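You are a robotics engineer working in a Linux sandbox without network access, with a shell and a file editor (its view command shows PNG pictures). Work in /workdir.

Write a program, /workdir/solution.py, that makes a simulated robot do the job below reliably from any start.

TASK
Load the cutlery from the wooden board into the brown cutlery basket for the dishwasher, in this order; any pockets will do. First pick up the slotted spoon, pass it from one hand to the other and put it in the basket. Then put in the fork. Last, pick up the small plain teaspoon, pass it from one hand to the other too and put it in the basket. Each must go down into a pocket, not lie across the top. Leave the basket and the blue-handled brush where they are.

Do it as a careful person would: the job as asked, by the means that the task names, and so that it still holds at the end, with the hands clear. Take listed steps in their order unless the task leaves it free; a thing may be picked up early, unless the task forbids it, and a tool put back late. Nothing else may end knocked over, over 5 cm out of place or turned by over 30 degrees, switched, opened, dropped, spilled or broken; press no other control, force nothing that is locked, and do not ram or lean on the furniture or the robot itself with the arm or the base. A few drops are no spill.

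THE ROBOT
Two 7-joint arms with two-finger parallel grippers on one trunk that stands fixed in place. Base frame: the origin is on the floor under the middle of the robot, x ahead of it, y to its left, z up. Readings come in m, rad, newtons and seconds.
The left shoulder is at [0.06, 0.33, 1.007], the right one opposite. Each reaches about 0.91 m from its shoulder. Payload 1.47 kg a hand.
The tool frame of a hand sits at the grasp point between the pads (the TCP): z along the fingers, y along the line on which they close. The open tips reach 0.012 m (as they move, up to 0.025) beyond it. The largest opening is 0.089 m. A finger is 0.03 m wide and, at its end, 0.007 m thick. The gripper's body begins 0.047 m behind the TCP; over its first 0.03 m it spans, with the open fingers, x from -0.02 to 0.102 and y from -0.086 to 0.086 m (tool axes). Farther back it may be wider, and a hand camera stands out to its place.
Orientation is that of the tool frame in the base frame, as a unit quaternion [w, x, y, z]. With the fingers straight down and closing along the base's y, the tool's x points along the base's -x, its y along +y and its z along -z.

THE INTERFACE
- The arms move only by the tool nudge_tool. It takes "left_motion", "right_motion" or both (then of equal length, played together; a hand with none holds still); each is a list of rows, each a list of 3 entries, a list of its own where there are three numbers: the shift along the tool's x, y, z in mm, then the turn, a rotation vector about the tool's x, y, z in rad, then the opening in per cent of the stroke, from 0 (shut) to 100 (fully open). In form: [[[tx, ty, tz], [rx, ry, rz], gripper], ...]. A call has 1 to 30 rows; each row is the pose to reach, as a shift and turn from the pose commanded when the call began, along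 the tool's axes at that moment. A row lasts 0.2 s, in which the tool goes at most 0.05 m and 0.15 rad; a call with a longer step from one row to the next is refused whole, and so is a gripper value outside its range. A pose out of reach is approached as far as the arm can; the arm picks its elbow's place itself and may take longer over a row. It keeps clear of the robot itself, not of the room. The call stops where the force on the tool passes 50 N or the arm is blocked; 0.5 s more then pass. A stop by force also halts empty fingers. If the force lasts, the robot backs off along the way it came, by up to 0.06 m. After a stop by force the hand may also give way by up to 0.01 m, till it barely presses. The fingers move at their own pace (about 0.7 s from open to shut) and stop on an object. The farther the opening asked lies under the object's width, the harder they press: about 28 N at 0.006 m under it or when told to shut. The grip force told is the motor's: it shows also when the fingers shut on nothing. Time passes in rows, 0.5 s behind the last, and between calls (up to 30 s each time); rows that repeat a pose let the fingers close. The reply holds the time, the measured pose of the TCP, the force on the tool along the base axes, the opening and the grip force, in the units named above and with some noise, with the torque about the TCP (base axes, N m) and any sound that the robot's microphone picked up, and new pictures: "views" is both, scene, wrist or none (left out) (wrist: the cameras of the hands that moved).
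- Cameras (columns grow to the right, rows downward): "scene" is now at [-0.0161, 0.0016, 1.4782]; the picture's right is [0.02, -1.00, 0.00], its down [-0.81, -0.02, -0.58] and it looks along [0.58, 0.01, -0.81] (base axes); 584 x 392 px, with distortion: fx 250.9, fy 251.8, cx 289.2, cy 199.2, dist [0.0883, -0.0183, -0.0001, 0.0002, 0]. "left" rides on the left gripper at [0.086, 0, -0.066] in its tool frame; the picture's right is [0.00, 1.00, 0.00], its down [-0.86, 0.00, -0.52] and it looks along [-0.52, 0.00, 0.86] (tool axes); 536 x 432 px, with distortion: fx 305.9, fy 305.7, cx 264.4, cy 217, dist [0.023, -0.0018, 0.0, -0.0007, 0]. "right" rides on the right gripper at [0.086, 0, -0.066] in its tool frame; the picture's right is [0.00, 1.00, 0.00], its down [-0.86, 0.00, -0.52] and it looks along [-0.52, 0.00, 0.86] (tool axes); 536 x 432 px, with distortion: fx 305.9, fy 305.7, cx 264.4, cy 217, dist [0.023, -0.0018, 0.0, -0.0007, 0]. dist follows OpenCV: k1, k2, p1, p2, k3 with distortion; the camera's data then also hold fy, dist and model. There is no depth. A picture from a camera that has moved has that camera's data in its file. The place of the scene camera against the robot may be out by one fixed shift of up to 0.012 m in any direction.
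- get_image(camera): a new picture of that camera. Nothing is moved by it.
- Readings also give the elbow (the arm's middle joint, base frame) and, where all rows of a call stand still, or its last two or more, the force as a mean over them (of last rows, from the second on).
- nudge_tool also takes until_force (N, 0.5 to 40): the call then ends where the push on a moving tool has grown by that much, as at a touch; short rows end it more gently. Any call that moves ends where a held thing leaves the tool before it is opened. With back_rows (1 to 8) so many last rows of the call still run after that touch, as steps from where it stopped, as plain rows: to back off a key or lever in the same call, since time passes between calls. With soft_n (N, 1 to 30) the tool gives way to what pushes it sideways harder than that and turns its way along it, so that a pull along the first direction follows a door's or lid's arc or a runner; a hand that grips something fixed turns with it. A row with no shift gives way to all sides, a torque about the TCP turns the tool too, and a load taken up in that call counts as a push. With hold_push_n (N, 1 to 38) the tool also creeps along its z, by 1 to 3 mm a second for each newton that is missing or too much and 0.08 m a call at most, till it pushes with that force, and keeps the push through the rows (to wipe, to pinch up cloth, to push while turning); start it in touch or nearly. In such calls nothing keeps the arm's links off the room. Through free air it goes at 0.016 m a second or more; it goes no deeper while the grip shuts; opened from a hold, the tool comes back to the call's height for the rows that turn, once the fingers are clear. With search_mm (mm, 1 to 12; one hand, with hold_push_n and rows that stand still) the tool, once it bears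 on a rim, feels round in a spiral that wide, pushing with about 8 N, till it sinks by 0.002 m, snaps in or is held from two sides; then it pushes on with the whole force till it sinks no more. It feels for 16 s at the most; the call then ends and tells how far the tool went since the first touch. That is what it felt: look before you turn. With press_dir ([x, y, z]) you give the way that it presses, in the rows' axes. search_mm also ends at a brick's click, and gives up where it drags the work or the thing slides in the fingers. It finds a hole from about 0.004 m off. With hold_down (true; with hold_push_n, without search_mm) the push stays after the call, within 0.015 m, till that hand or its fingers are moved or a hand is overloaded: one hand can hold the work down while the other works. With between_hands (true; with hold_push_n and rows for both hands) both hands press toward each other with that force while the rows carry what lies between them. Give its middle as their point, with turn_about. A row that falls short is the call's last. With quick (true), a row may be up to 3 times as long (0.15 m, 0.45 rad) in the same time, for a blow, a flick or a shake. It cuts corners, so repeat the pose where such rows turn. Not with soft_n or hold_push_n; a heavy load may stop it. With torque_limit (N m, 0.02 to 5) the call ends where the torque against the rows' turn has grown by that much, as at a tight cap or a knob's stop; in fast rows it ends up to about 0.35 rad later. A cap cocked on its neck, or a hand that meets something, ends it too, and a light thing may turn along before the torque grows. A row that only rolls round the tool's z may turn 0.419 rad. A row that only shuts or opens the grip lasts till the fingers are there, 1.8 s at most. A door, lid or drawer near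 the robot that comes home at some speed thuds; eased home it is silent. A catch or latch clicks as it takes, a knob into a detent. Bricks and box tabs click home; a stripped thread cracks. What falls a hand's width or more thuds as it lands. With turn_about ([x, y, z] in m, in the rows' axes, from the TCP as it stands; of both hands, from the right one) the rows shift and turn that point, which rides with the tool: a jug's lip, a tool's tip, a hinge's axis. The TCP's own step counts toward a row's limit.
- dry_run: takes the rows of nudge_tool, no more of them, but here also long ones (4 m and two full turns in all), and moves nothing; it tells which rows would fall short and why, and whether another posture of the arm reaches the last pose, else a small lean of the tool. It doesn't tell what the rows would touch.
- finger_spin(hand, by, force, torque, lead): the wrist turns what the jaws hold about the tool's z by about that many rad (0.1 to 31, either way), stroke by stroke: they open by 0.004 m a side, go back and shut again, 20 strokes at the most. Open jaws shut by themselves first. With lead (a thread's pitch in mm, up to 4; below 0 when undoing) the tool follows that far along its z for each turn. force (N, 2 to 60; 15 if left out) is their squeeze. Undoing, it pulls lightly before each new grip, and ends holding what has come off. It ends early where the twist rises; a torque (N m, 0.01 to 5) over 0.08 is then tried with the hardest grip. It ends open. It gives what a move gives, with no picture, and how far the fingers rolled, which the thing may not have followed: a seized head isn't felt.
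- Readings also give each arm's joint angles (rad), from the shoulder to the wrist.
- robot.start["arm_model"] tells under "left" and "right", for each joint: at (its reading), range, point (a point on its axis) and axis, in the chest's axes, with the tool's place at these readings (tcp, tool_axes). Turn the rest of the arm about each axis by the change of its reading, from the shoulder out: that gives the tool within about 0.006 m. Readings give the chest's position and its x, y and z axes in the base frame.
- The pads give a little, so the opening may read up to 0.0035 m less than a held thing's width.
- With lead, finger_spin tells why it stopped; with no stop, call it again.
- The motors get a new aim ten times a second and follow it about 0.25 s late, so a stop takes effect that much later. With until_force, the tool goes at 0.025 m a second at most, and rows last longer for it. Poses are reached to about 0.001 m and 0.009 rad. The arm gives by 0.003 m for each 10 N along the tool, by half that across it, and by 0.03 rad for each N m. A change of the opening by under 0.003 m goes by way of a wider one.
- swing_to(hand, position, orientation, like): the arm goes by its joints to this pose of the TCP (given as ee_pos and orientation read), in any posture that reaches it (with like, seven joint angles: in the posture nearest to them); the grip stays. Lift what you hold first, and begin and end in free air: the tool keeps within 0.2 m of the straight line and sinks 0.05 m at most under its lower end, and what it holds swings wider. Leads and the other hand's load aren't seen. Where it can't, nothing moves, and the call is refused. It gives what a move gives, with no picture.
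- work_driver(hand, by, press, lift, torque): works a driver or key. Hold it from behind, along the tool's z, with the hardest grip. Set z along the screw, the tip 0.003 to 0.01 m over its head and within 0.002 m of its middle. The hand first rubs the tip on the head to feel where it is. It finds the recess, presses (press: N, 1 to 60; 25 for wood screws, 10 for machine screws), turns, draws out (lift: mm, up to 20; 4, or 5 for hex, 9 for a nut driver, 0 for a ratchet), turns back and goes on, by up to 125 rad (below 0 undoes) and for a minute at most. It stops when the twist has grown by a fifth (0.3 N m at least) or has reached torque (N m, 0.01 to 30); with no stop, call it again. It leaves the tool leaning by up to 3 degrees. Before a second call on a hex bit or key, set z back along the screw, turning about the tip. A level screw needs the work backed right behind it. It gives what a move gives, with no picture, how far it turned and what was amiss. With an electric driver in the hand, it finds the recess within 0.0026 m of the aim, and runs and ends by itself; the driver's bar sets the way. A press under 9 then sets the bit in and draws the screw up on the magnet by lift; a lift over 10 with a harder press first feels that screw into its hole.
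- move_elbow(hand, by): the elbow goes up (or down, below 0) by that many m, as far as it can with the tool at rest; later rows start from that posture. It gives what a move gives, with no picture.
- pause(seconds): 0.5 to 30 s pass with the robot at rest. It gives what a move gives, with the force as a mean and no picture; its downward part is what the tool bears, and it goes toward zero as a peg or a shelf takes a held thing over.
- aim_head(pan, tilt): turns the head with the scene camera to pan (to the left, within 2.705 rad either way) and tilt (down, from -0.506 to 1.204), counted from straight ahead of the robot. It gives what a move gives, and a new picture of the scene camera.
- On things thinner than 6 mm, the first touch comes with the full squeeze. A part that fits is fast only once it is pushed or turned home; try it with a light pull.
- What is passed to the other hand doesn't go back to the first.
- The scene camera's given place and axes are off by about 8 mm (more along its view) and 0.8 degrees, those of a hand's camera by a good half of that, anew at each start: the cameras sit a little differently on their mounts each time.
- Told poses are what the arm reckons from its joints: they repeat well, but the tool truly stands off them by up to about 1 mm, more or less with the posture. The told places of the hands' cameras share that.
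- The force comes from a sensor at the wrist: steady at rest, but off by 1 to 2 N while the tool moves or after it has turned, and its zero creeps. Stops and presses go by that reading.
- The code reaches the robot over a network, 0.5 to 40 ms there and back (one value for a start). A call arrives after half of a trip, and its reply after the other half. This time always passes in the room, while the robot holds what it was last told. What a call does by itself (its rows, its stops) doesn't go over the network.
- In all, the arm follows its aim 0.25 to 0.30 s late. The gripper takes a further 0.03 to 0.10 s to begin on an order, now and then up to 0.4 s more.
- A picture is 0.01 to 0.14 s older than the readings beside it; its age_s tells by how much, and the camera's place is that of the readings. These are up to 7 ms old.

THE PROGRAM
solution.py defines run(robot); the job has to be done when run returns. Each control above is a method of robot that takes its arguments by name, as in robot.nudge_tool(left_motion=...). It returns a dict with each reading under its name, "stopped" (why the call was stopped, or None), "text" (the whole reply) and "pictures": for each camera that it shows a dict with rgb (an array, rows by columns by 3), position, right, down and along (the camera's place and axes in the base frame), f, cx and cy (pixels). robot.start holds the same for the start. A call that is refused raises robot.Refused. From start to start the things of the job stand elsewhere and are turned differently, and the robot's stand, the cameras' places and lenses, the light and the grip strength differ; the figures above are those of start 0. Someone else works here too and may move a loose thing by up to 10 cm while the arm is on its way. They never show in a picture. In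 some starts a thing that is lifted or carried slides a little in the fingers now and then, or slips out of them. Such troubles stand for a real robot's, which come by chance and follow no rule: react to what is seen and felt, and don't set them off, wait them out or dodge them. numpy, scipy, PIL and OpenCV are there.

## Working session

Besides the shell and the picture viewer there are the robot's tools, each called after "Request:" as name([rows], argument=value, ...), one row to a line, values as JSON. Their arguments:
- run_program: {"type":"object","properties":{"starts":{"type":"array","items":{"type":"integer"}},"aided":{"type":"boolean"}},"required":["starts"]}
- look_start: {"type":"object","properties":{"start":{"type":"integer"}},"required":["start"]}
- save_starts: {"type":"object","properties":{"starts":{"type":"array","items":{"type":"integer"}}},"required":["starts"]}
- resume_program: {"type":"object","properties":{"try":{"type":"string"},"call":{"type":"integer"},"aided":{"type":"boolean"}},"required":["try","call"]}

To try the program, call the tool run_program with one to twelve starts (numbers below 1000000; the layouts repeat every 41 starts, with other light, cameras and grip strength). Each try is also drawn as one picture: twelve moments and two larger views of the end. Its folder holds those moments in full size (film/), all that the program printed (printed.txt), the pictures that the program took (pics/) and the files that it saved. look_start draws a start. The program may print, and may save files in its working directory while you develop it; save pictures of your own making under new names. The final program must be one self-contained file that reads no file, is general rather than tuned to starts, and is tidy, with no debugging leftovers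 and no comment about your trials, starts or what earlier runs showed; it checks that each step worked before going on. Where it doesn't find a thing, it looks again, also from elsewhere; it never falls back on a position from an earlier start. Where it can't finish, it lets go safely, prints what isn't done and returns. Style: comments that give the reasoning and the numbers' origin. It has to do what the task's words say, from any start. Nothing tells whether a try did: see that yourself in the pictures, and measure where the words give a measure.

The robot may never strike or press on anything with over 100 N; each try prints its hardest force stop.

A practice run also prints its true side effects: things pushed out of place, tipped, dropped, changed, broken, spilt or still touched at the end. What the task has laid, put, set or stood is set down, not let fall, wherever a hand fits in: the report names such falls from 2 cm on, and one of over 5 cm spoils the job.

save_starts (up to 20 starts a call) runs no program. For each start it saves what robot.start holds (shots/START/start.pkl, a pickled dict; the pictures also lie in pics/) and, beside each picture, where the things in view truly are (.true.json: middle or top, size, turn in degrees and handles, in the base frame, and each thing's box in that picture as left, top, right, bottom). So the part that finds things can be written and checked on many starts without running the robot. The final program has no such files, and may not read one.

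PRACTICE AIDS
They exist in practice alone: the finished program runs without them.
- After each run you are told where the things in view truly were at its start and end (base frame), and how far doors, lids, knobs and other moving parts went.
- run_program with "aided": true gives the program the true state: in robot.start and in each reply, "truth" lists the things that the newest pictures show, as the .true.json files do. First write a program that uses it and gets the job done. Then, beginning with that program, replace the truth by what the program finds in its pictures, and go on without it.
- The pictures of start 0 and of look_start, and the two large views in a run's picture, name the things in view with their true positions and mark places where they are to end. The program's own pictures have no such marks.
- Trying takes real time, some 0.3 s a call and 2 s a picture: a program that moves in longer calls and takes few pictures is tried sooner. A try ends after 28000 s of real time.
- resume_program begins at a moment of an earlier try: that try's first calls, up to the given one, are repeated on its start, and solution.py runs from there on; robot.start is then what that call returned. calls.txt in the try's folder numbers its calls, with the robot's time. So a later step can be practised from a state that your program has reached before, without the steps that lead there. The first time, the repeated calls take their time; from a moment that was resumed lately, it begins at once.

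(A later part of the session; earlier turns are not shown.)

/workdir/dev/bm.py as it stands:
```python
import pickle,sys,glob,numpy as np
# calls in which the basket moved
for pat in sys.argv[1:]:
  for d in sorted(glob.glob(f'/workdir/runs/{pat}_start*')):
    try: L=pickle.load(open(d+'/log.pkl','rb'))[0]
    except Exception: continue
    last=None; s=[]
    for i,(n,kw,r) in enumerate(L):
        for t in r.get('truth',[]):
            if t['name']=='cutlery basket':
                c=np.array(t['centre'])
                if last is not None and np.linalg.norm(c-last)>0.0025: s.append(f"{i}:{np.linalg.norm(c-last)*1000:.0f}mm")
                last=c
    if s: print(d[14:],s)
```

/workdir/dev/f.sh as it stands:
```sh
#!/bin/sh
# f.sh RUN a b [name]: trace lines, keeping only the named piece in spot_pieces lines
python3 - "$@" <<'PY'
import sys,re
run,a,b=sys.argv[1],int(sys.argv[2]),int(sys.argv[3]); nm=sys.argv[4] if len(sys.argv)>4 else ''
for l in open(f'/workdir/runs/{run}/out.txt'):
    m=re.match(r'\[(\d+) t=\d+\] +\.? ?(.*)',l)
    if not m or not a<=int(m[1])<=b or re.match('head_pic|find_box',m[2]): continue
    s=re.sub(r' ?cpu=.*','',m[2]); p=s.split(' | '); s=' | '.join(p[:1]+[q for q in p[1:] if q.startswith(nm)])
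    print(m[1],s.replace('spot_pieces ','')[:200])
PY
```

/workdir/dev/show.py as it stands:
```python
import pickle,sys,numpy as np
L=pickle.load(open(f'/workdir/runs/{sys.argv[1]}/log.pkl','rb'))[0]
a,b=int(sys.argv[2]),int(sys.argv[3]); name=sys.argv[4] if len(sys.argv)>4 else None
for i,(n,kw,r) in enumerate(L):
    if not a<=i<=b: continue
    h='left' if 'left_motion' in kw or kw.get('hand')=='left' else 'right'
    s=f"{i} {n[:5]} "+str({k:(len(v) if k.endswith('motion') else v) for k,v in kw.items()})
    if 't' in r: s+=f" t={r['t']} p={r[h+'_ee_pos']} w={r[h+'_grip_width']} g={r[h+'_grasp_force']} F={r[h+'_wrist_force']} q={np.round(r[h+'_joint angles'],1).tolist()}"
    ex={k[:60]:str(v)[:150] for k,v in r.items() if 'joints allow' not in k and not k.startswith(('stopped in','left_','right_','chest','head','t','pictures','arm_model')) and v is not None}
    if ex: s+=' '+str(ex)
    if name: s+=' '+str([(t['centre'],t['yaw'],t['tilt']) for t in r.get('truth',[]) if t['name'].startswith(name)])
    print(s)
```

Request:
run_program(starts=[61,62,63,64,65,66,67,68,69,70,71,72], aided=true)

```text
start 61: the program ran to its end; ended at 594 s after 332 calls; force stops 0; side effects: none; picture: runs/029_start61/film.png
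truly, at the start (base frame, m): slotted spoon middle [0.582, -0.115, 0.89], turned -2.0 degrees; cutlery basket middle [0.618, 0.221, 0.934], turned 90.0 degrees; fork middle [0.514, -0.041, 0.89], turned -177.0 degrees; teaspoon middle [0.62, -0.281, 0.887], turned 0.0 degrees
truly, at the end (base frame, m): slotted spoon middle [0.561, 0.191, 0.949], turned -28.0 degrees; cutlery basket middle [0.618, 0.221, 0.934], turned 90.0 degrees; fork middle [0.568, 0.273, 0.945], turned 90.0 degrees; teaspoon middle [0.772, 0.195, 0.931], turned -171.0 degrees
truly, parts that move: left bench cupboard door turns from 0 (shut) to 108 (open) degrees: 0 at the start, 0 to 0 on the way, 0 at the end; top bench drawer unit drawer slides from 0 (shut) to 475 (open) mm: 0 at the start, 0 to 0 on the way, 0 at the end; red stop button slides from 0 (shut) to 4 (open) mm: -0 at the start, -0 to -0 on the way, -0 at the end; green wash button slides from 0 (shut) to 4 (open) mm: -0 at the start, -0 to -0 on the way, -0 at the end; belt switch turns from 0 (shut) to 50 (open) degrees: 0 at the start, 0 to 0 on the way, 0 at the end; right bench cupboard door turns from 0 (shut) to 108 (open) degrees: 0 at the start, 0 to 0 on the way, 0 at the end

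start 62: the program ran to its end; ended at 313 s after 179 calls; force stops 0; side effects: none; picture: runs/029_start62/film.png
truly, at the start (base frame, m): slotted spoon middle [0.425, -0.06, 0.89], turned 144.0 degrees; cutlery basket middle [0.576, 0.295, 0.934], turned -123.0 degrees; fork middle [0.59, -0.061, 0.89], turned 64.0 degrees; teaspoon middle [0.51, -0.22, 0.887], turned 0.0 degrees
truly, at the end (base frame, m): slotted spoon middle [0.503, 0.324, 0.961], turned -68.0 degrees; cutlery basket middle [0.576, 0.295, 0.934], turned -123.0 degrees; fork middle [0.479, 0.386, 0.958], turned -95.0 degrees; teaspoon middle [0.605, 0.249, 0.941], turned -145.0 degrees
truly, parts that move: left bench cupboard door turns from 0 (shut) to 108 (open) degrees: 0 at the start, 0 to 0 on the way, 0 at the end; top bench drawer unit drawer slides from 0 (shut) to 475 (open) mm: 0 at the start, 0 to 0 on the way, 0 at the end; second bench drawer unit drawer slides from 0 (shut) to 475 (open) mm: 0 at the start, 0 to 0 on the way, 0 at the end; right bench cupboard door turns from 0 (shut) to 108 (open) degrees: 0 at the start, 0 to 0 on the way, 0 at the end; red stop button slides from 0 (shut) to 4 (open) mm: -0 at the start, -0 to -0 on the way, -0 at the end

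start 63: the program ran to its end; ended at 241 s after 131 calls; force stops 0; side effects: none; picture: runs/029_start63/film.png
truly, at the start (base frame, m): slotted spoon middle [0.528, -0.172, 0.89], turned 151.0 degrees; cutlery basket middle [0.575, 0.277, 0.934], turned -125.0 degrees; fork middle [0.556, -0.052, 0.89], turned -4.0 degrees; teaspoon middle [0.57, -0.268, 0.887], turned 0.0 degrees; large wooden board middle [0.59, -0.258, 0.874], turned -90.0 degrees
truly, at the end (base frame, m): slotted spoon middle [0.592, 0.339, 0.958], turned 180.0 degrees; cutlery basket middle [0.575, 0.277, 0.934], turned -125.0 degrees; fork middle [0.505, 0.263, 0.945], turned -125.0 degrees; teaspoon middle [0.473, 0.415, 0.933], turned -68.0 degrees
truly, parts that move: right bench cupboard door turns from 0 (shut) to 108 (open) degrees: 0 at the start, 0 to 0 on the way, 0 at the end; top bench drawer unit drawer slides from 0 (shut) to 475 (open) mm: 0 at the start, 0 to 0 on the way, 0 at the end; second bench drawer unit drawer slides from 0 (shut) to 475 (open) mm: 0 at the start, 0 to 0 on the way, 0 at the end

start 64: the program ran to its end; ended at 236 s after 131 calls; force stops 0; side effects: none; picture: runs/029_start64/film.png
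truly, at the start (base frame, m): slotted spoon middle [0.616, 0.135, 0.89], turned 180.0 degrees; cutlery basket middle [0.539, 0.507, 0.934], turned 131.0 degrees; fork middle [0.387, 0.101, 0.89], turned -87.0 degrees; teaspoon middle [0.57, -0.043, 0.887], turned 0.0 degrees
truly, at the end (base frame, m): slotted spoon middle [0.565, 0.446, 0.958], turned -170.0 degrees; cutlery basket middle [0.539, 0.507, 0.934], turned 131.0 degrees; fork middle [0.485, 0.489, 0.959], turned -49.0 degrees; teaspoon middle [0.595, 0.63, 0.935], turned 10.0 degrees
truly, parts that move: top bench drawer unit drawer slides from 0 (shut) to 475 (open) mm: 0 at the start, 0 to 0 on the way, 0 at the end; second bench drawer unit drawer slides from 0 (shut) to 475 (open) mm: 0 at the start, 0 to 0 on the way, 0 at the end; left bench cupboard door turns from 0 (shut) to 108 (open) degrees: 0 at the start, 0 to 0 on the way, 0 at the end; belt switch turns from 0 (shut) to 50 (open) degrees: 0 at the start, 0 to 0 on the way, 0 at the end; main switch turns from 0 (shut) to 90 (open) degrees: 0 at the start, 0 to 0 on the way, 0 at the end; green wash button slides from 0 (shut) to 4 (open) mm: -0 at the start, -0 to -0 on the way, -0 at the end; red stop button slides from 0 (shut) to 4 (open) mm: -0 at the start, -0 to -0 on the way, -0 at the end

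start 65: the program ran to its end; ended at 233 s after 128 calls; force stops 0; side effects: none; picture: runs/029_start65/film.png
truly, at the start (base frame, m): slotted spoon middle [0.613, 0.03, 0.89], turned 170.0 degrees; cutlery basket middle [0.612, 0.408, 0.934], turned 111.0 degrees; fork middle [0.719, 0.175, 0.89], turned 142.0 degrees; teaspoon middle [0.67, -0.068, 0.887], turned 0.0 degrees; large wooden board middle [0.69, -0.058, 0.874], turned -90.0 degrees
truly, at the end (base frame, m): slotted spoon middle [0.64, 0.448, 0.949], turned 44.0 degrees; cutlery basket middle [0.612, 0.408, 0.934], turned 111.0 degrees; fork middle [0.584, 0.359, 0.938], turned 51.0 degrees; teaspoon middle [0.446, 0.366, 0.937], turned 61.0 degrees
truly, parts that move: top bench drawer unit drawer slides from 0 (shut) to 475 (open) mm: 0 at the start, 0 to 0 on the way, 0 at the end; left bench cupboard door turns from 0 (shut) to 108 (open) degrees: 0 at the start, 0 to 0 on the way, 0 at the end; second bench drawer unit drawer slides from 0 (shut) to 475 (open) mm: 0 at the start, 0 to 0 on the way, 0 at the end

start 66: the program ran to its end; ended at 229 s after 129 calls; force stops 0; side effects: none; picture: runs/029_start66/film.png
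truly, at the start (base frame, m): slotted spoon middle [0.478, -0.142, 0.89], turned -165.0 degrees; cutlery basket middle [0.58, 0.325, 0.934], turned 175.0 degrees; fork middle [0.66, -0.009, 0.89], turned 66.0 degrees; teaspoon middle [0.539, -0.22, 0.887], turned 0.0 degrees; large wooden board middle [0.559, -0.21, 0.874], turned -90.0 degrees
truly, at the end (base frame, m): slotted spoon middle [0.547, 0.294, 0.951], turned -139.0 degrees; cutlery basket middle [0.58, 0.325, 0.934], turned 175.0 degrees; fork middle [0.562, 0.474, 0.937], turned -74.0 degrees; teaspoon middle [0.509, 0.167, 0.934], turned 56.0 degrees
truly, parts that move: left bench cupboard door turns from 0 (shut) to 108 (open) degrees: 0 at the start, 0 to 0 on the way, 0 at the end; right bench cupboard door turns from 0 (shut) to 108 (open) degrees: 0 at the start, 0 to 0 on the way, 0 at the end; top bench drawer unit drawer slides from 0 (shut) to 475 (open) mm: 0 at the start, 0 to 0 on the way, 0 at the end; second bench drawer unit drawer slides from 0 (shut) to 475 (open) mm: 0 at the start, 0 to 0 on the way, 0 at the end

start 67: the program ran to its end; ended at 336 s after 190 calls; force stops 0; side effects: none; picture: runs/029_start67/film.png
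truly, at the start (base frame, m): slotted spoon middle [0.494, -0.133, 0.89], turned 78.0 degrees; cutlery basket middle [0.637, 0.251, 0.934], turned 33.0 degrees; fork middle [0.633, -0.108, 0.89], turned 141.0 degrees; teaspoon middle [0.62, -0.328, 0.887], turned 0.0 degrees
truly, at the end (base frame, m): slotted spoon middle [0.571, 0.401, 0.951], turned -24.0 degrees; cutlery basket middle [0.637, 0.251, 0.934], turned 33.0 degrees; fork middle [0.642, 0.201, 0.958], turned 33.0 degrees; teaspoon middle [0.525, 0.327, 0.936], turned 72.0 degrees
truly, parts that move: left bench cupboard door turns from 0 (shut) to 108 (open) degrees: 0 at the start, 0 to 0 on the way, 0 at the end; top bench drawer unit drawer slides from 0 (shut) to 475 (open) mm: 0 at the start, 0 to 0 on the way, 0 at the end; second bench drawer unit drawer slides from 0 (shut) to 475 (open) mm: 0 at the start, 0 to 0 on the way, 0 at the end; right bench cupboard door turns from 0 (shut) to 108 (open) degrees: 0 at the start, 0 to 0 on the way, 0 at the end

start 68: the program ran to its end; ended at 217 s after 126 calls; force stops 0; side effects: none; picture: runs/029_start68/film.png
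truly, at the start (base frame, m): slotted spoon middle [0.47, -0.255, 0.89], turned -92.0 degrees; cutlery basket middle [0.606, 0.354, 0.934], turned -104.0 degrees; fork middle [0.636, 0.119, 0.89], turned 168.0 degrees; teaspoon middle [0.62, -0.141, 0.887], turned 0.0 degrees
truly, at the end (base frame, m): slotted spoon middle [0.562, 0.412, 0.947], turned -47.0 degrees; cutlery basket middle [0.606, 0.354, 0.934], turned -104.0 degrees; fork middle [0.547, 0.345, 0.959], turned 77.0 degrees; teaspoon middle [0.728, 0.29, 0.937], turned -13.0 degrees
truly, parts that move: top bench drawer unit drawer slides from 0 (shut) to 475 (open) mm: 0 at the start, 0 to 0 on the way, 0 at the end; right bench cupboard door turns from 0 (shut) to 108 (open) degrees: 0 at the start, 0 to 0 on the way, 0 at the end; second bench drawer unit drawer slides from 0 (shut) to 475 (open) mm: 0 at the start, 0 to 0 on the way, 0 at the end; red stop button slides from 0 (shut) to 4 (open) mm: -0 at the start, -0 to -0 on the way, -0 at the end; green wash button slides from 0 (shut) to 4 (open) mm: -0 at the start, -0 to -0 on the way, -0 at the end; belt switch turns from 0 (shut) to 50 (open) degrees: 0 at the start, 0 to 0 on the way, 0 at the end

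start 69: the program ran to its end; ended at 249 s after 146 calls; force stops 0; side effects: none; picture: runs/029_start69/film.png
truly, at the start (base frame, m): slotted spoon middle [0.556, -0.186, 0.89], turned 180.0 degrees; cutlery basket middle [0.603, 0.21, 0.934], turned 1.0 degrees; fork middle [0.547, -0.072, 0.89], turned -1.0 degrees; teaspoon middle [0.67, -0.328, 0.887], turned 0.0 degrees
truly, at the end (base frame, m): slotted spoon middle [0.635, 0.079, 0.952], turned -54.0 degrees; cutlery basket middle [0.603, 0.21, 0.934], turned 1.0 degrees; fork middle [0.585, 0.065, 0.959], turned 0.0 degrees; teaspoon middle [0.556, 0.281, 0.94], turned -73.0 degrees
truly, parts that move: right bench cupboard door turns from 0 (shut) to 108 (open) degrees: 0 at the start, 0 to 0 on the way, 0 at the end; left bench cupboard door turns from 0 (shut) to 108 (open) degrees: 0 at the start, 0 to 0 on the way, 0 at the end; top bench drawer unit drawer slides from 0 (shut) to 475 (open) mm: 0 at the start, 0 to 0 on the way, 0 at the end

start 70: the program ran to its end; ended at 257 s after 136 calls; force stops 0; side effects: none; picture: runs/029_start70/film.png
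truly, at the start (base frame, m): slotted spoon middle [0.475, -0.044, 0.89], turned 178.0 degrees; cutlery basket middle [0.548, 0.329, 0.934], turned -143.0 degrees; fork middle [0.642, -0.056, 0.89], turned -62.0 degrees; teaspoon middle [0.586, -0.22, 0.887], turned 0.0 degrees
truly, at the end (base frame, m): slotted spoon middle [0.583, 0.258, 0.962], turned 160.0 degrees; cutlery basket middle [0.548, 0.329, 0.934], turned -143.0 degrees; fork middle [0.603, 0.189, 0.937], turned 79.0 degrees; teaspoon middle [0.477, 0.487, 0.939], turned -69.0 degrees
truly, parts that move: left bench cupboard door turns from 0 (shut) to 108 (open) degrees: 0 at the start, 0 to 0 on the way, 0 at the end; top bench drawer unit drawer slides from 0 (shut) to 475 (open) mm: 0 at the start, 0 to 0 on the way, 0 at the end; right bench cupboard door turns from 0 (shut) to 108 (open) degrees: 0 at the start, 0 to 0 on the way, 0 at the end; second bench drawer unit drawer slides from 0 (shut) to 475 (open) mm: 0 at the start, 0 to 0 on the way, 0 at the end

start 71: the program ran to its end; ended at 234 s after 129 calls; force stops 0; side effects: none; picture: runs/029_start71/film.png
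truly, at the start (base frame, m): slotted spoon middle [0.582, -0.093, 0.89], turned -15.0 degrees; cutlery basket middle [0.557, 0.357, 0.934], turned -161.0 degrees; fork middle [0.387, -0.021, 0.89], turned 141.0 degrees; teaspoon middle [0.514, -0.22, 0.887], turned 0.0 degrees; large wooden board middle [0.534, -0.21, 0.874], turned -90.0 degrees; dish brush middle [0.534, -0.34, 0.9], turned 0.0 degrees
truly, at the end (base frame, m): slotted spoon middle [0.549, 0.288, 0.951], turned 152.0 degrees; cutlery basket middle [0.557, 0.357, 0.934], turned -161.0 degrees; fork middle [0.552, 0.485, 0.958], turned -70.0 degrees; teaspoon middle [0.452, 0.499, 0.935], turned -26.0 degrees
truly, parts that move: left bench cupboard door turns from 0 (shut) to 108 (open) degrees: 0 at the start, 0 to 0 on the way, 0 at the end; top bench drawer unit drawer slides from 0 (shut) to 475 (open) mm: 0 at the start, 0 to 0 on the way, 0 at the end; green wash button slides from 0 (shut) to 4 (open) mm: -0 at the start, -0 to -0 on the way, -0 at the end; red stop button slides from 0 (shut) to 4 (open) mm: -0 at the start, -0 to -0 on the way, -0 at the end; belt switch turns from 0 (shut) to 50 (open) degrees: 0 at the start, 0 to 0 on the way, 0 at the end; second bench drawer unit drawer slides from 0 (shut) to 475 (open) mm: 0 at the start, 0 to 0 on the way, 0 at the end; main switch turns from 0 (shut) to 90 (open) degrees: 0 at the start, 0 to 0 on the way, 0 at the end; right bench cupboard door turns from 0 (shut) to 108 (open) degrees: 0 at the start, 0 to 0 on the way, 0 at the end

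start 72: the program ran to its end; ended at 256 s after 145 calls; force stops 0; side effects: none; picture: runs/029_start72/film.png
truly, at the start (base frame, m): slotted spoon middle [0.647, -0.044, 0.89], turned 0.0 degrees; cutlery basket middle [0.589, 0.336, 0.934], turned -96.0 degrees; fork middle [0.577, 0.111, 0.89], turned -105.0 degrees; teaspoon middle [0.62, -0.115, 0.887], turned 0.0 degrees
truly, at the end (base frame, m): slotted spoon middle [0.626, 0.303, 0.948], turned -32.0 degrees; cutlery basket middle [0.589, 0.336, 0.934], turned -96.0 degrees; fork middle [0.648, 0.361, 0.939], turned -31.0 degrees; teaspoon middle [0.522, 0.399, 0.935], turned -39.0 degrees
truly, parts that move: top bench drawer unit drawer slides from 0 (shut) to 475 (open) mm: 0 at the start, 0 to 0 on the way, 0 at the end; red stop button slides from 0 (shut) to 4 (open) mm: -0 at the start, -0 to -0 on the way, -0 at the end; left bench cupboard door turns from 0 (shut) to 108 (open) degrees: 0 at the start, 0 to 0 on the way, 0 at the end; green wash button slides from 0 (shut) to 4 (open) mm: -0 at the start, -0 to -0 on the way, -0 at the end; belt switch turns from 0 (shut) to 50 (open) degrees: 0 at the start, 0 to 0 on the way, 0 at the end; second bench drawer unit drawer slides from 0 (shut) to 475 (open) mm: 0 at the start, 0 to 0 on the way, 0 at the end
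```

```bash
cd /workdir; python3 dev/sum.py 028 029; python3 dev/bm.py 028 029
```

```text
028_start38 61s:OK 78f:slipL 118f:OK 155t:OK 
028_start79 41s:slipR 106s:OK 131f:OK 159t:slipL 188t:relay 213t:OK 
029_start61 56s:slipL 115s:STRAY 140f:OK 169t:slipL 203t:relay 238t:slipL 264t:slipL 298t:relay 329t:OK 
029_start62 63s:OK 94f:slipL 139f:OK 176t:OK 
029_start63 65s:OK 90f:OK 128t:OK 
029_start64 63s:OK 88f:OK 129t:OK 
029_start65 63s:OK 88f:OK 125t:OK 
029_start66 61s:OK 88f:OK 126t:OK 
029_start67 63s:OK 88f:OK 105t:slipR 136t:slipR 188t:OK 
029_start68 61s:OK 86f:OK 123t:OK 
029_start69 62s:OK 94f:OK 144t:OK 
029_start70 63s:OK 95f:OK 133t:OK 
029_start71 62s:OK 88f:OK 126t:OK 
029_start72 61s:OK <73 fork: the left hand shut on nothing> 106f:OK 143t:OK 
028_start79 ['210:3mm']
```

```bash
cd /workdir; sh dev/f.sh 029_start72 62 95 fork | cut -c1-130; python3 dev/show.py 029_start72 69 73 fork | sed 's/q=\[[^]]*\]//; s/stopped in row \([0-9]*\)[^}]*/row \1/' | cut -c1-200
```

```text
67 views 2 | fork [577, 110, 890] yaw -105 pitch 0 roll 1 err [0, -1, 0] 0 tilt 1
70 still_lies True
71 touch left hit=False left [1, -1, -2] w=40.1
72 touch left hit=True left [-1, 0, 4] w=40.1
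73 fork: the left hand shut on nothing
75 choose_grip left place 0.15 side/lean/cant [0.0, -25.0, 0.0] play 0.018
81 views 2 | fork [512, 94, 891] yaw -120 pitch 1 roll -0 err [-1, 1, 1] -0 tilt 0
81 choose_grip left place 0.15 side/lean/cant [0.0, -25.0, 0.0] play 0.018
87 views 2 | fork [512, 94, 889] yaw -120 pitch 0 roll -1 err [-1, 1, -1] -0 tilt 0
90 still_lies True
91 touch left hit=False left [0, 0, -1] w=40.1
92 touch left hit=True left [0, 1, 4] w=40.1
93 take left fork w=21.6 at [479, 38, 909]
69 nudge {'left_motion': 7} t=123.6 p=[0.5565, 0.0326, 0.9463] w=0.0403 g=0.0 F=[0.2, -0.6, 0.3]  [([0.568, 0.108, 0.89], -106.0, 0)]
70 get_i {'camera': 'left'} [([0.566, 0.108, 0.89], -106.0, 0)]
71 nudge {'left_motion': 5, 'until_force': 3} t=125.6 p=[0.5596, 0.0416, 0.922] w=0.0401 g=0.1 F=[-0.1, 0.0, 0.2]  [([0.513, 0.093, 0.89], -120.0, 0)]
72 nudge {'left_motion': 7, 'until_force': 3} t=127.7 p=[0.5607, 0.0498, 0.9081] w=0.0401 g=0.2 F=[-0.4, 0.4, 0.8]  {'stopped': "row 7} [([0.513, 0.093, 0.89], -120.0, 0)]
73 nudge {'left_motion': 5} t=129.2 p=[0.5603, 0.0494, 0.909] w=0.0 g=22.0 F=[-0.1, 0.0, -0.1]  [([0.513, 0.093, 0.89], -120.0, 0)]
```

Request:
run_program(starts=[73,74,75,76,77,78,80,81,120,161,202,116], aided=true)

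```text
start 73: the program ran to its end; ended at 664 s after 374 calls; force stops 0; side effects: none; picture: runs/030_start73/film.png
truly, at the start (base frame, m): slotted spoon middle [0.622, -0.261, 0.89], turned 30.0 degrees; cutlery basket middle [0.657, 0.161, 0.934], turned 163.0 degrees; fork middle [0.599, -0.13, 0.89], turned -2.0 degrees; teaspoon middle [0.62, -0.369, 0.887], turned 0.0 degrees
truly, at the end (base frame, m): slotted spoon middle [0.62, 0.203, 0.953], turned 26.0 degrees; cutlery basket middle [0.657, 0.161, 0.934], turned 163.0 degrees; fork middle [0.655, 0.028, 0.956], turned 72.0 degrees; teaspoon middle [0.597, 0.028, 0.94], turned 178.0 degrees
truly, parts that move: top bench drawer unit drawer slides from 0 (shut) to 475 (open) mm: 0 at the start, 0 to 0 on the way, 0 at the end; right bench cupboard door turns from 0 (shut) to 108 (open) degrees: 0 at the start, 0 to 0 on the way, 0 at the end; second bench drawer unit drawer slides from 0 (shut) to 475 (open) mm: 0 at the start, 0 to 0 on the way, 0 at the end; left bench cupboard door turns from 0 (shut) to 108 (open) degrees: 0 at the start, 0 to 0 on the way, 0 at the end; red stop button slides from 0 (shut) to 4 (open) mm: -0 at the start, -0 to -0 on the way, -0 at the end; green wash button slides from 0 (shut) to 4 (open) mm: -0 at the start, -0 to -0 on the way, -0 at the end; belt switch turns from 0 (shut) to 50 (open) degrees: 0 at the start, 0 to 0 on the way, 0 at the end

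start 74: the program ran to its end; ended at 228 s after 125 calls; force stops 0; side effects: none; picture: runs/030_start74/film.png
truly, at the start (base frame, m): slotted spoon middle [0.69, -0.265, 0.89], turned 13.0 degrees; cutlery basket middle [0.625, 0.122, 0.934], turned -53.0 degrees; fork middle [0.564, -0.147, 0.89], turned -175.0 degrees; teaspoon middle [0.67, -0.404, 0.887], turned 0.0 degrees
truly, at the end (base frame, m): slotted spoon middle [0.676, 0.123, 0.949], turned 8.0 degrees; cutlery basket middle [0.625, 0.122, 0.934], turned -53.0 degrees; fork middle [0.652, 0.169, 0.959], turned -53.0 degrees; teaspoon middle [0.537, 0.126, 0.931], turned 9.0 degrees
truly, parts that move: top bench drawer unit drawer slides from 0 (shut) to 475 (open) mm: 0 at the start, 0 to 0 on the way, 0 at the end; left bench cupboard door turns from 0 (shut) to 108 (open) degrees: 0 at the start, 0 to 0 on the way, 0 at the end; right bench cupboard door turns from 0 (shut) to 108 (open) degrees: 0 at the start, 0 to 0 on the way, 0 at the end

start 75: the program ran to its end; ended at 276 s after 154 calls; force stops 0; side effects: none; picture: runs/030_start75/film.png
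truly, at the start (base frame, m): slotted spoon middle [0.608, -0.126, 0.89], turned 8.0 degrees; cutlery basket middle [0.662, 0.268, 0.934], turned 146.0 degrees; fork middle [0.659, -0.027, 0.89], turned -163.0 degrees; teaspoon middle [0.695, -0.27, 0.887], turned 0.0 degrees
truly, at the end (base frame, m): slotted spoon middle [0.65, 0.199, 0.952], turned 20.0 degrees; cutlery basket middle [0.662, 0.268, 0.934], turned 146.0 degrees; fork middle [0.726, 0.4, 0.959], turned -34.0 degrees; teaspoon middle [0.581, 0.239, 0.934], turned 5.0 degrees
truly, parts that move: left bench cupboard door turns from 0 (shut) to 108 (open) degrees: 0 at the start, 0 to 0 on the way, 0 at the end; top bench drawer unit drawer slides from 0 (shut) to 475 (open) mm: 0 at the start, 0 to 0 on the way, 0 at the end; red stop button slides from 0 (shut) to 4 (open) mm: -0 at the start, -0 to -0 on the way, -0 at the end; green wash button slides from 0 (shut) to 4 (open) mm: -0 at the start, -0 to -0 on the way, -0 at the end; belt switch turns from 0 (shut) to 50 (open) degrees: 0 at the start, 0 to 0 on the way, 0 at the end; main switch turns from 0 (shut) to 90 (open) degrees: 0 at the start, 0 to 0 on the way, 0 at the end; second bench drawer unit drawer slides from 0 (shut) to 475 (open) mm: 0 at the start, 0 to 0 on the way, 0 at the end

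start 76: the program ran to its end; ended at 678 s after 407 calls; force stops 0; side effects: board was pushed out of place; teaspoon was dragged, not carried; fork was let fall 4 cm into its place; picture: runs/030_start76/film.png
truly, at the start (base frame, m): slotted spoon middle [0.423, -0.339, 0.89], turned 67.0 degrees; cutlery basket middle [0.593, 0.253, 0.934], turned -116.0 degrees; fork middle [0.615, -0.149, 0.89], turned -98.0 degrees; teaspoon middle [0.57, -0.36, 0.887], turned 0.0 degrees
truly, at the end (base frame, m): slotted spoon middle [0.569, 0.25, 0.963], turned -180.0 degrees; cutlery basket middle [0.593, 0.253, 0.934], turned -116.0 degrees; fork middle [0.544, -0.107, 0.878], turned 54.0 degrees; teaspoon middle [0.554, -0.466, 0.887], turned 9.0 degrees; large wooden board middle [0.572, -0.455, 0.874], turned -81.0 degrees
truly, parts that move: right bench cupboard door turns from 0 (shut) to 108 (open) degrees: 0 at the start, 0 to 0 on the way, 0 at the end; top bench drawer unit drawer slides from 0 (shut) to 475 (open) mm: 0 at the start, 0 to 0 on the way, 0 at the end; red stop button slides from 0 (shut) to 4 (open) mm: -0 at the start, -0 to -0 on the way, -0 at the end; green wash button slides from 0 (shut) to 4 (open) mm: -0 at the start, -0 to -0 on the way, -0 at the end; belt switch turns from 0 (shut) to 50 (open) degrees: 0 at the start, 0 to 0 on the way, 0 at the end

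start 77: the program ran to its end; ended at 321 s after 197 calls; force stops 0; side effects: none; picture: runs/030_start77/film.png
truly, at the start (base frame, m): slotted spoon middle [0.504, -0.085, 0.89], turned 4.0 degrees; cutlery basket middle [0.595, 0.305, 0.934], turned -83.0 degrees; fork middle [0.449, 0.057, 0.89], turned -38.0 degrees; teaspoon middle [0.602, -0.17, 0.887], turned 0.0 degrees
truly, at the end (base frame, m): slotted spoon middle [0.611, 0.372, 0.957], turned -13.0 degrees; cutlery basket middle [0.595, 0.305, 0.934], turned -83.0 degrees; fork middle [0.557, 0.27, 0.939], turned 31.0 degrees; teaspoon middle [0.424, 0.303, 0.937], turned 43.0 degrees
truly, parts that move: left bench cupboard door turns from 0 (shut) to 108 (open) degrees: 0 at the start, 0 to 0 on the way, 0 at the end; top bench drawer unit drawer slides from 0 (shut) to 475 (open) mm: 0 at the start, 0 to 0 on the way, 0 at the end; red stop button slides from 0 (shut) to 4 (open) mm: -0 at the start, -0 to -0 on the way, -0 at the end; green wash button slides from 0 (shut) to 4 (open) mm: -0 at the start, -0 to -0 on the way, -0 at the end; second bench drawer unit drawer slides from 0 (shut) to 475 (open) mm: 0 at the start, 0 to 0 on the way, 0 at the end; right bench cupboard door turns from 0 (shut) to 108 (open) degrees: 0 at the start, 0 to 0 on the way, 0 at the end

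start 78: the program ran to its end; ended at 234 s after 133 calls; force stops 0; side effects: none; picture: runs/030_start78/film.png
truly, at the start (base frame, m): slotted spoon middle [0.56, -0.217, 0.89], turned -32.0 degrees; cutlery basket middle [0.664, 0.234, 0.934], turned -65.0 degrees; fork middle [0.59, -0.108, 0.89], turned 0.0 degrees; teaspoon middle [0.67, -0.338, 0.887], turned 0.0 degrees
truly, at the end (base frame, m): slotted spoon middle [0.57, 0.259, 0.957], turned 1.0 degrees; cutlery basket middle [0.664, 0.234, 0.934], turned -65.0 degrees; fork middle [0.557, 0.126, 0.945], turned -65.0 degrees; teaspoon middle [0.769, 0.329, 0.937], turned 27.0 degrees
truly, parts that move: left bench cupboard door turns from 0 (shut) to 108 (open) degrees: 0 at the start, 0 to 0 on the way, 0 at the end; right bench cupboard door turns from 0 (shut) to 108 (open) degrees: 0 at the start, 0 to 0 on the way, 0 at the end; top bench drawer unit drawer slides from 0 (shut) to 475 (open) mm: 0 at the start, 0 to 0 on the way, 0 at the end; red stop button slides from 0 (shut) to 4 (open) mm: -0 at the start, -0 to -0 on the way, -0 at the end; green wash button slides from 0 (shut) to 4 (open) mm: -0 at the start, -0 to -0 on the way, -0 at the end; belt switch turns from 0 (shut) to 50 (open) degrees: 0 at the start, 0 to 0 on the way, 0 at the end; main switch turns from 0 (shut) to 90 (open) degrees: 0 at the start, 0 to 0 on the way, 0 at the end; second bench drawer unit drawer slides from 0 (shut) to 475 (open) mm: 0 at the start, 0 to 0 on the way, 0 at the end

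start 80: the program ran to its end; ended at 219 s after 128 calls; force stops 0; side effects: none; picture: runs/030_start80/film.png
truly, at the start (base frame, m): slotted spoon middle [0.527, -0.204, 0.89], turned -169.0 degrees; cutlery basket middle [0.6, 0.262, 0.934], turned -29.0 degrees; fork middle [0.562, -0.077, 0.89], turned 43.0 degrees; teaspoon middle [0.62, -0.304, 0.887], turned 0.0 degrees
truly, at the end (base frame, m): slotted spoon middle [0.557, 0.314, 0.956], turned 39.0 degrees; cutlery basket middle [0.6, 0.262, 0.934], turned -29.0 degrees; fork middle [0.572, 0.135, 0.957], turned 61.0 degrees; teaspoon middle [0.495, 0.18, 0.937], turned -65.0 degrees
truly, parts that move: right bench cupboard door turns from 0 (shut) to 108 (open) degrees: 0 at the start, 0 to 0 on the way, 0 at the end; top bench drawer unit drawer slides from 0 (shut) to 475 (open) mm: 0 at the start, 0 to 0 on the way, 0 at the end; left bench cupboard door turns from 0 (shut) to 108 (open) degrees: 0 at the start, 0 to 0 on the way, 0 at the end

start 81: the program ran to its end; ended at 272 s after 147 calls; force stops 0; side effects: none; picture: runs/030_start81/film.png
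truly, at the start (base frame, m): slotted spoon middle [0.684, -0.157, 0.89], turned 129.0 degrees; cutlery basket middle [0.671, 0.258, 0.934], turned -27.0 degrees; fork middle [0.689, -0.03, 0.89], turned -174.0 degrees; teaspoon middle [0.67, -0.306, 0.887], turned 0.0 degrees
truly, at the end (base frame, m): slotted spoon middle [0.604, 0.229, 0.947], turned 30.0 degrees; cutlery basket middle [0.671, 0.258, 0.934], turned -27.0 degrees; fork middle [0.639, 0.108, 0.934], turned 33.0 degrees; teaspoon middle [0.7, 0.396, 0.937], turned 64.0 degrees
truly, parts that move: top bench drawer unit drawer slides from 0 (shut) to 475 (open) mm: 0 at the start, 0 to 0 on the way, 0 at the end; left bench cupboard door turns from 0 (shut) to 108 (open) degrees: 0 at the start, 0 to 0 on the way, 0 at the end; right bench cupboard door turns from 0 (shut) to 108 (open) degrees: 0 at the start, 0 to 0 on the way, 0 at the end; red stop button slides from 0 (shut) to 4 (open) mm: -0 at the start, -0 to -0 on the way, -0 at the end; green wash button slides from 0 (shut) to 4 (open) mm: -0 at the start, -0 to -0 on the way, -0 at the end; second bench drawer unit drawer slides from 0 (shut) to 475 (open) mm: 0 at the start, 0 to 0 on the way, 0 at the end

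start 120: the program ran to its end; ended at 485 s after 270 calls; force stops 0; side effects: none; picture: runs/030_start120/film.png
truly, at the start (base frame, m): slotted spoon middle [0.569, -0.199, 0.89], turned -82.0 degrees; cutlery basket middle [0.682, 0.314, 0.934], turned -92.0 degrees; fork middle [0.646, 0.005, 0.89], turned -141.0 degrees; teaspoon middle [0.704, -0.22, 0.887], turned 0.0 degrees
truly, at the end (base frame, m): slotted spoon middle [0.621, 0.286, 0.951], turned -33.0 degrees; cutlery basket middle [0.682, 0.314, 0.934], turned -92.0 degrees; fork middle [0.639, 0.355, 0.938], turned -51.0 degrees; teaspoon middle [0.544, 0.353, 0.927], turned 140.0 degrees
truly, parts that move: right bench cupboard door turns from 0 (shut) to 108 (open) degrees: 0 at the start, 0 to 0 on the way, 0 at the end; left bench cupboard door turns from 0 (shut) to 108 (open) degrees: 0 at the start, 0 to 0 on the way, 0 at the end; top bench drawer unit drawer slides from 0 (shut) to 475 (open) mm: 0 at the start, 0 to 0 on the way, 0 at the end; second bench drawer unit drawer slides from 0 (shut) to 475 (open) mm: 0 at the start, 0 to 0 on the way, 0 at the end

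start 161: the program ran to its end; ended at 213 s after 127 calls; force stops 0; side effects: none; picture: runs/030_start161/film.png
truly, at the start (base frame, m): slotted spoon middle [0.569, -0.199, 0.89], turned -82.0 degrees; cutlery basket middle [0.682, 0.314, 0.934], turned -92.0 degrees; fork middle [0.646, 0.005, 0.89], turned -141.0 degrees; teaspoon middle [0.704, -0.22, 0.887], turned 0.0 degrees
truly, at the end (base frame, m): slotted spoon middle [0.625, 0.285, 0.949], turned -29.0 degrees; cutlery basket middle [0.682, 0.314, 0.934], turned -92.0 degrees; fork middle [0.64, 0.352, 0.938], turned -33.0 degrees; teaspoon middle [0.518, 0.376, 0.935], turned -33.0 degrees
truly, parts that move: right bench cupboard door turns from 0 (shut) to 108 (open) degrees: 0 at the start, 0 to 0 on the way, 0 at the end; left bench cupboard door turns from 0 (shut) to 108 (open) degrees: 0 at the start, 0 to 0 on the way, 0 at the end; top bench drawer unit drawer slides from 0 (shut) to 475 (open) mm: 0 at the start, 0 to 0 on the way, 0 at the end; second bench drawer unit drawer slides from 0 (shut) to 475 (open) mm: 0 at the start, 0 to 0 on the way, 0 at the end

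start 202: the program ran to its end; ended at 266 s after 158 calls; force stops 0; side effects: none; picture: runs/030_start202/film.png
truly, at the start (base frame, m): slotted spoon middle [0.569, -0.199, 0.89], turned -82.0 degrees; cutlery basket middle [0.682, 0.314, 0.934], turned -92.0 degrees; fork middle [0.646, 0.005, 0.89], turned -141.0 degrees; teaspoon middle [0.704, -0.22, 0.887], turned 0.0 degrees
truly, at the end (base frame, m): slotted spoon middle [0.624, 0.285, 0.948], turned -29.0 degrees; cutlery basket middle [0.682, 0.314, 0.934], turned -92.0 degrees; fork middle [0.64, 0.351, 0.938], turned -31.0 degrees; teaspoon middle [0.523, 0.376, 0.932], turned -33.0 degrees
truly, parts that move: right bench cupboard door turns from 0 (shut) to 108 (open) degrees: 0 at the start, 0 to 0 on the way, 0 at the end; left bench cupboard door turns from 0 (shut) to 108 (open) degrees: 0 at the start, 0 to 0 on the way, 0 at the end; top bench drawer unit drawer slides from 0 (shut) to 475 (open) mm: 0 at the start, 0 to 0 on the way, 0 at the end; second bench drawer unit drawer slides from 0 (shut) to 475 (open) mm: 0 at the start, 0 to 0 on the way, 0 at the end

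start 116: the program ran to its end; ended at 220 s after 117 calls; force stops 0; side effects: none; picture: runs/030_start116/film.png
truly, at the start (base frame, m): slotted spoon middle [0.608, -0.126, 0.89], turned 8.0 degrees; cutlery basket middle [0.662, 0.268, 0.934], turned 146.0 degrees; fork middle [0.659, -0.027, 0.89], turned -163.0 degrees; teaspoon middle [0.695, -0.27, 0.887], turned 0.0 degrees
truly, at the end (base frame, m): slotted spoon middle [0.65, 0.199, 0.952], turned 23.0 degrees; cutlery basket middle [0.662, 0.268, 0.934], turned 146.0 degrees; fork middle [0.727, 0.402, 0.959], turned -33.0 degrees; teaspoon middle [0.581, 0.238, 0.935], turned 4.0 degrees
truly, parts that move: left bench cupboard door turns from 0 (shut) to 108 (open) degrees: 0 at the start, 0 to 0 on the way, 0 at the end; top bench drawer unit drawer slides from 0 (shut) to 475 (open) mm: 0 at the start, 0 to 0 on the way, 0 at the end; red stop button slides from 0 (shut) to 4 (open) mm: -0 at the start, -0 to -0 on the way, -0 at the end; green wash button slides from 0 (shut) to 4 (open) mm: -0 at the start, -0 to -0 on the way, -0 at the end; belt switch turns from 0 (shut) to 50 (open) degrees: 0 at the start, 0 to 0 on the way, 0 at the end; main switch turns from 0 (shut) to 90 (open) degrees: 0 at the start, 0 to 0 on the way, 0 at the end; second bench drawer unit drawer slides from 0 (shut) to 475 (open) mm: 0 at the start, 0 to 0 on the way, 0 at the end
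```

```bash
cd /workdir; python3 dev/sum.py 030; python3 dev/bm.py 030
```

```text
030_start73 67s:OK 99f:slipR 138f:OK 156t:slipR 194t:slipL 245t:slipL 286t:slipL 329t:slipL 372t:STRAY 
030_start74 62s:OK 88f:OK 123t:OK 
030_start75 41s:slipR 91s:OK 116f:OK 152t:OK 
030_start76 62s:OK 83f:slipR 136f:relay <142 fork: it is not where it was> <185 fork: it is nowhere to be seen> <231 fork: it is nowhere to be seen> <272 fork: it is nowhere to be seen> <310 fork: it is nowhere to be seen> <355 fork: it is nowhere to be seen> <405 fork: it is nowhere to be seen> <407 Not done: loading the fork, the teaspoon>  OUT fork [ 114. -345.] z0.878 tilt 0 OUT teaspoon [ 280. -663.] z0.887 tilt 13
030_start77 64s:OK 99f:OK <129 teaspoon: it is not where it was> 194t:OK 
030_start78 62s:OK 93f:OK 131t:OK 
030_start80 63s:OK 88f:OK 125t:OK 
030_start81 63s:OK <98 fork: the left arm cannot go the way that was planned> 110f:OK 145t:OK 
030_start116 55s:OK 80f:OK 115t:OK 
030_start120 61s:OK 94f:slipL 139f:OK 155t:slipR 208t:slipL 240t:relay 268t:OK 
030_start161 62s:OK 87f:OK 125t:OK 
030_start202 43s:slipR 93s:OK 118f:OK 156t:OK 
```

```bash
cd /workdir; wc -l src/*.py; cat runs/030_start76/printed.txt | head -100; cat dev/f.sh; cat dev/show.py
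```

```text
   15 src/00_head.py
   83 src/10_geometry.py
  203 src/20_things.py
  334 src/30_vision.py
  274 src/40_arm.py
  283 src/50_plan.py
  435 src/60_job.py
 1627 total
#!/bin/sh
# f.sh RUN a b [name]: trace lines, keeping only the named piece in spot_pieces lines
python3 - "$@" <<'PY'
import sys,re
run,a,b=sys.argv[1],int(sys.argv[2]),int(sys.argv[3]); nm=sys.argv[4] if len(sys.argv)>4 else ''
for l in open(f'/workdir/runs/{run}/out.txt'):
    m=re.match(r'\[(\d+) t=\d+\] +\.? ?(.*)',l)
    if not m or not a<=int(m[1])<=b or re.match('head_pic|find_box',m[2]): continue
    s=re.sub(r' ?cpu=.*','',m[2]); p=s.split(' | '); s=' | '.join(p[:1]+[q for q in p[1:] if q.startswith(nm)])
    print(m[1],s.replace('spot_pieces ','')[:200])
PY
import pickle,sys,numpy as np
L=pickle.load(open(f'/workdir/runs/{sys.argv[1]}/log.pkl','rb'))[0]
a,b=int(sys.argv[2]),int(sys.argv[3]); name=sys.argv[4] if len(sys.argv)>4 else None
for i,(n,kw,r) in enumerate(L):
    if not a<=i<=b: continue
    h='left' if 'left_motion' in kw or kw.get('hand')=='left' else 'right'
    s=f"{i} {n[:5]} "+str({k:(len(v) if k.endswith('motion') else v) for k,v in kw.items()})
    if 't' in r: s+=f" t={r['t']} p={r[h+'_ee_pos']} w={r[h+'_grip_width']} g={r[h+'_grasp_force']} F={r[h+'_wrist_force']} q={np.round(r[h+'_joint angles'],1).tolist()}"
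    ex={k[:60]:str(v)[:150] for k,v in r.items() if 'joints allow' not in k and not k.startswith(('stopped in','left_','right_','chest','head','t','pictures','arm_model')) and v is not None}
    if ex: s+=' '+str(ex)
    if name: s+=' '+str([(t['centre'],t['yaw'],t['tilt']) for t in r.get('truth',[]) if t['name'].startswith(name)])
    print(s)
```

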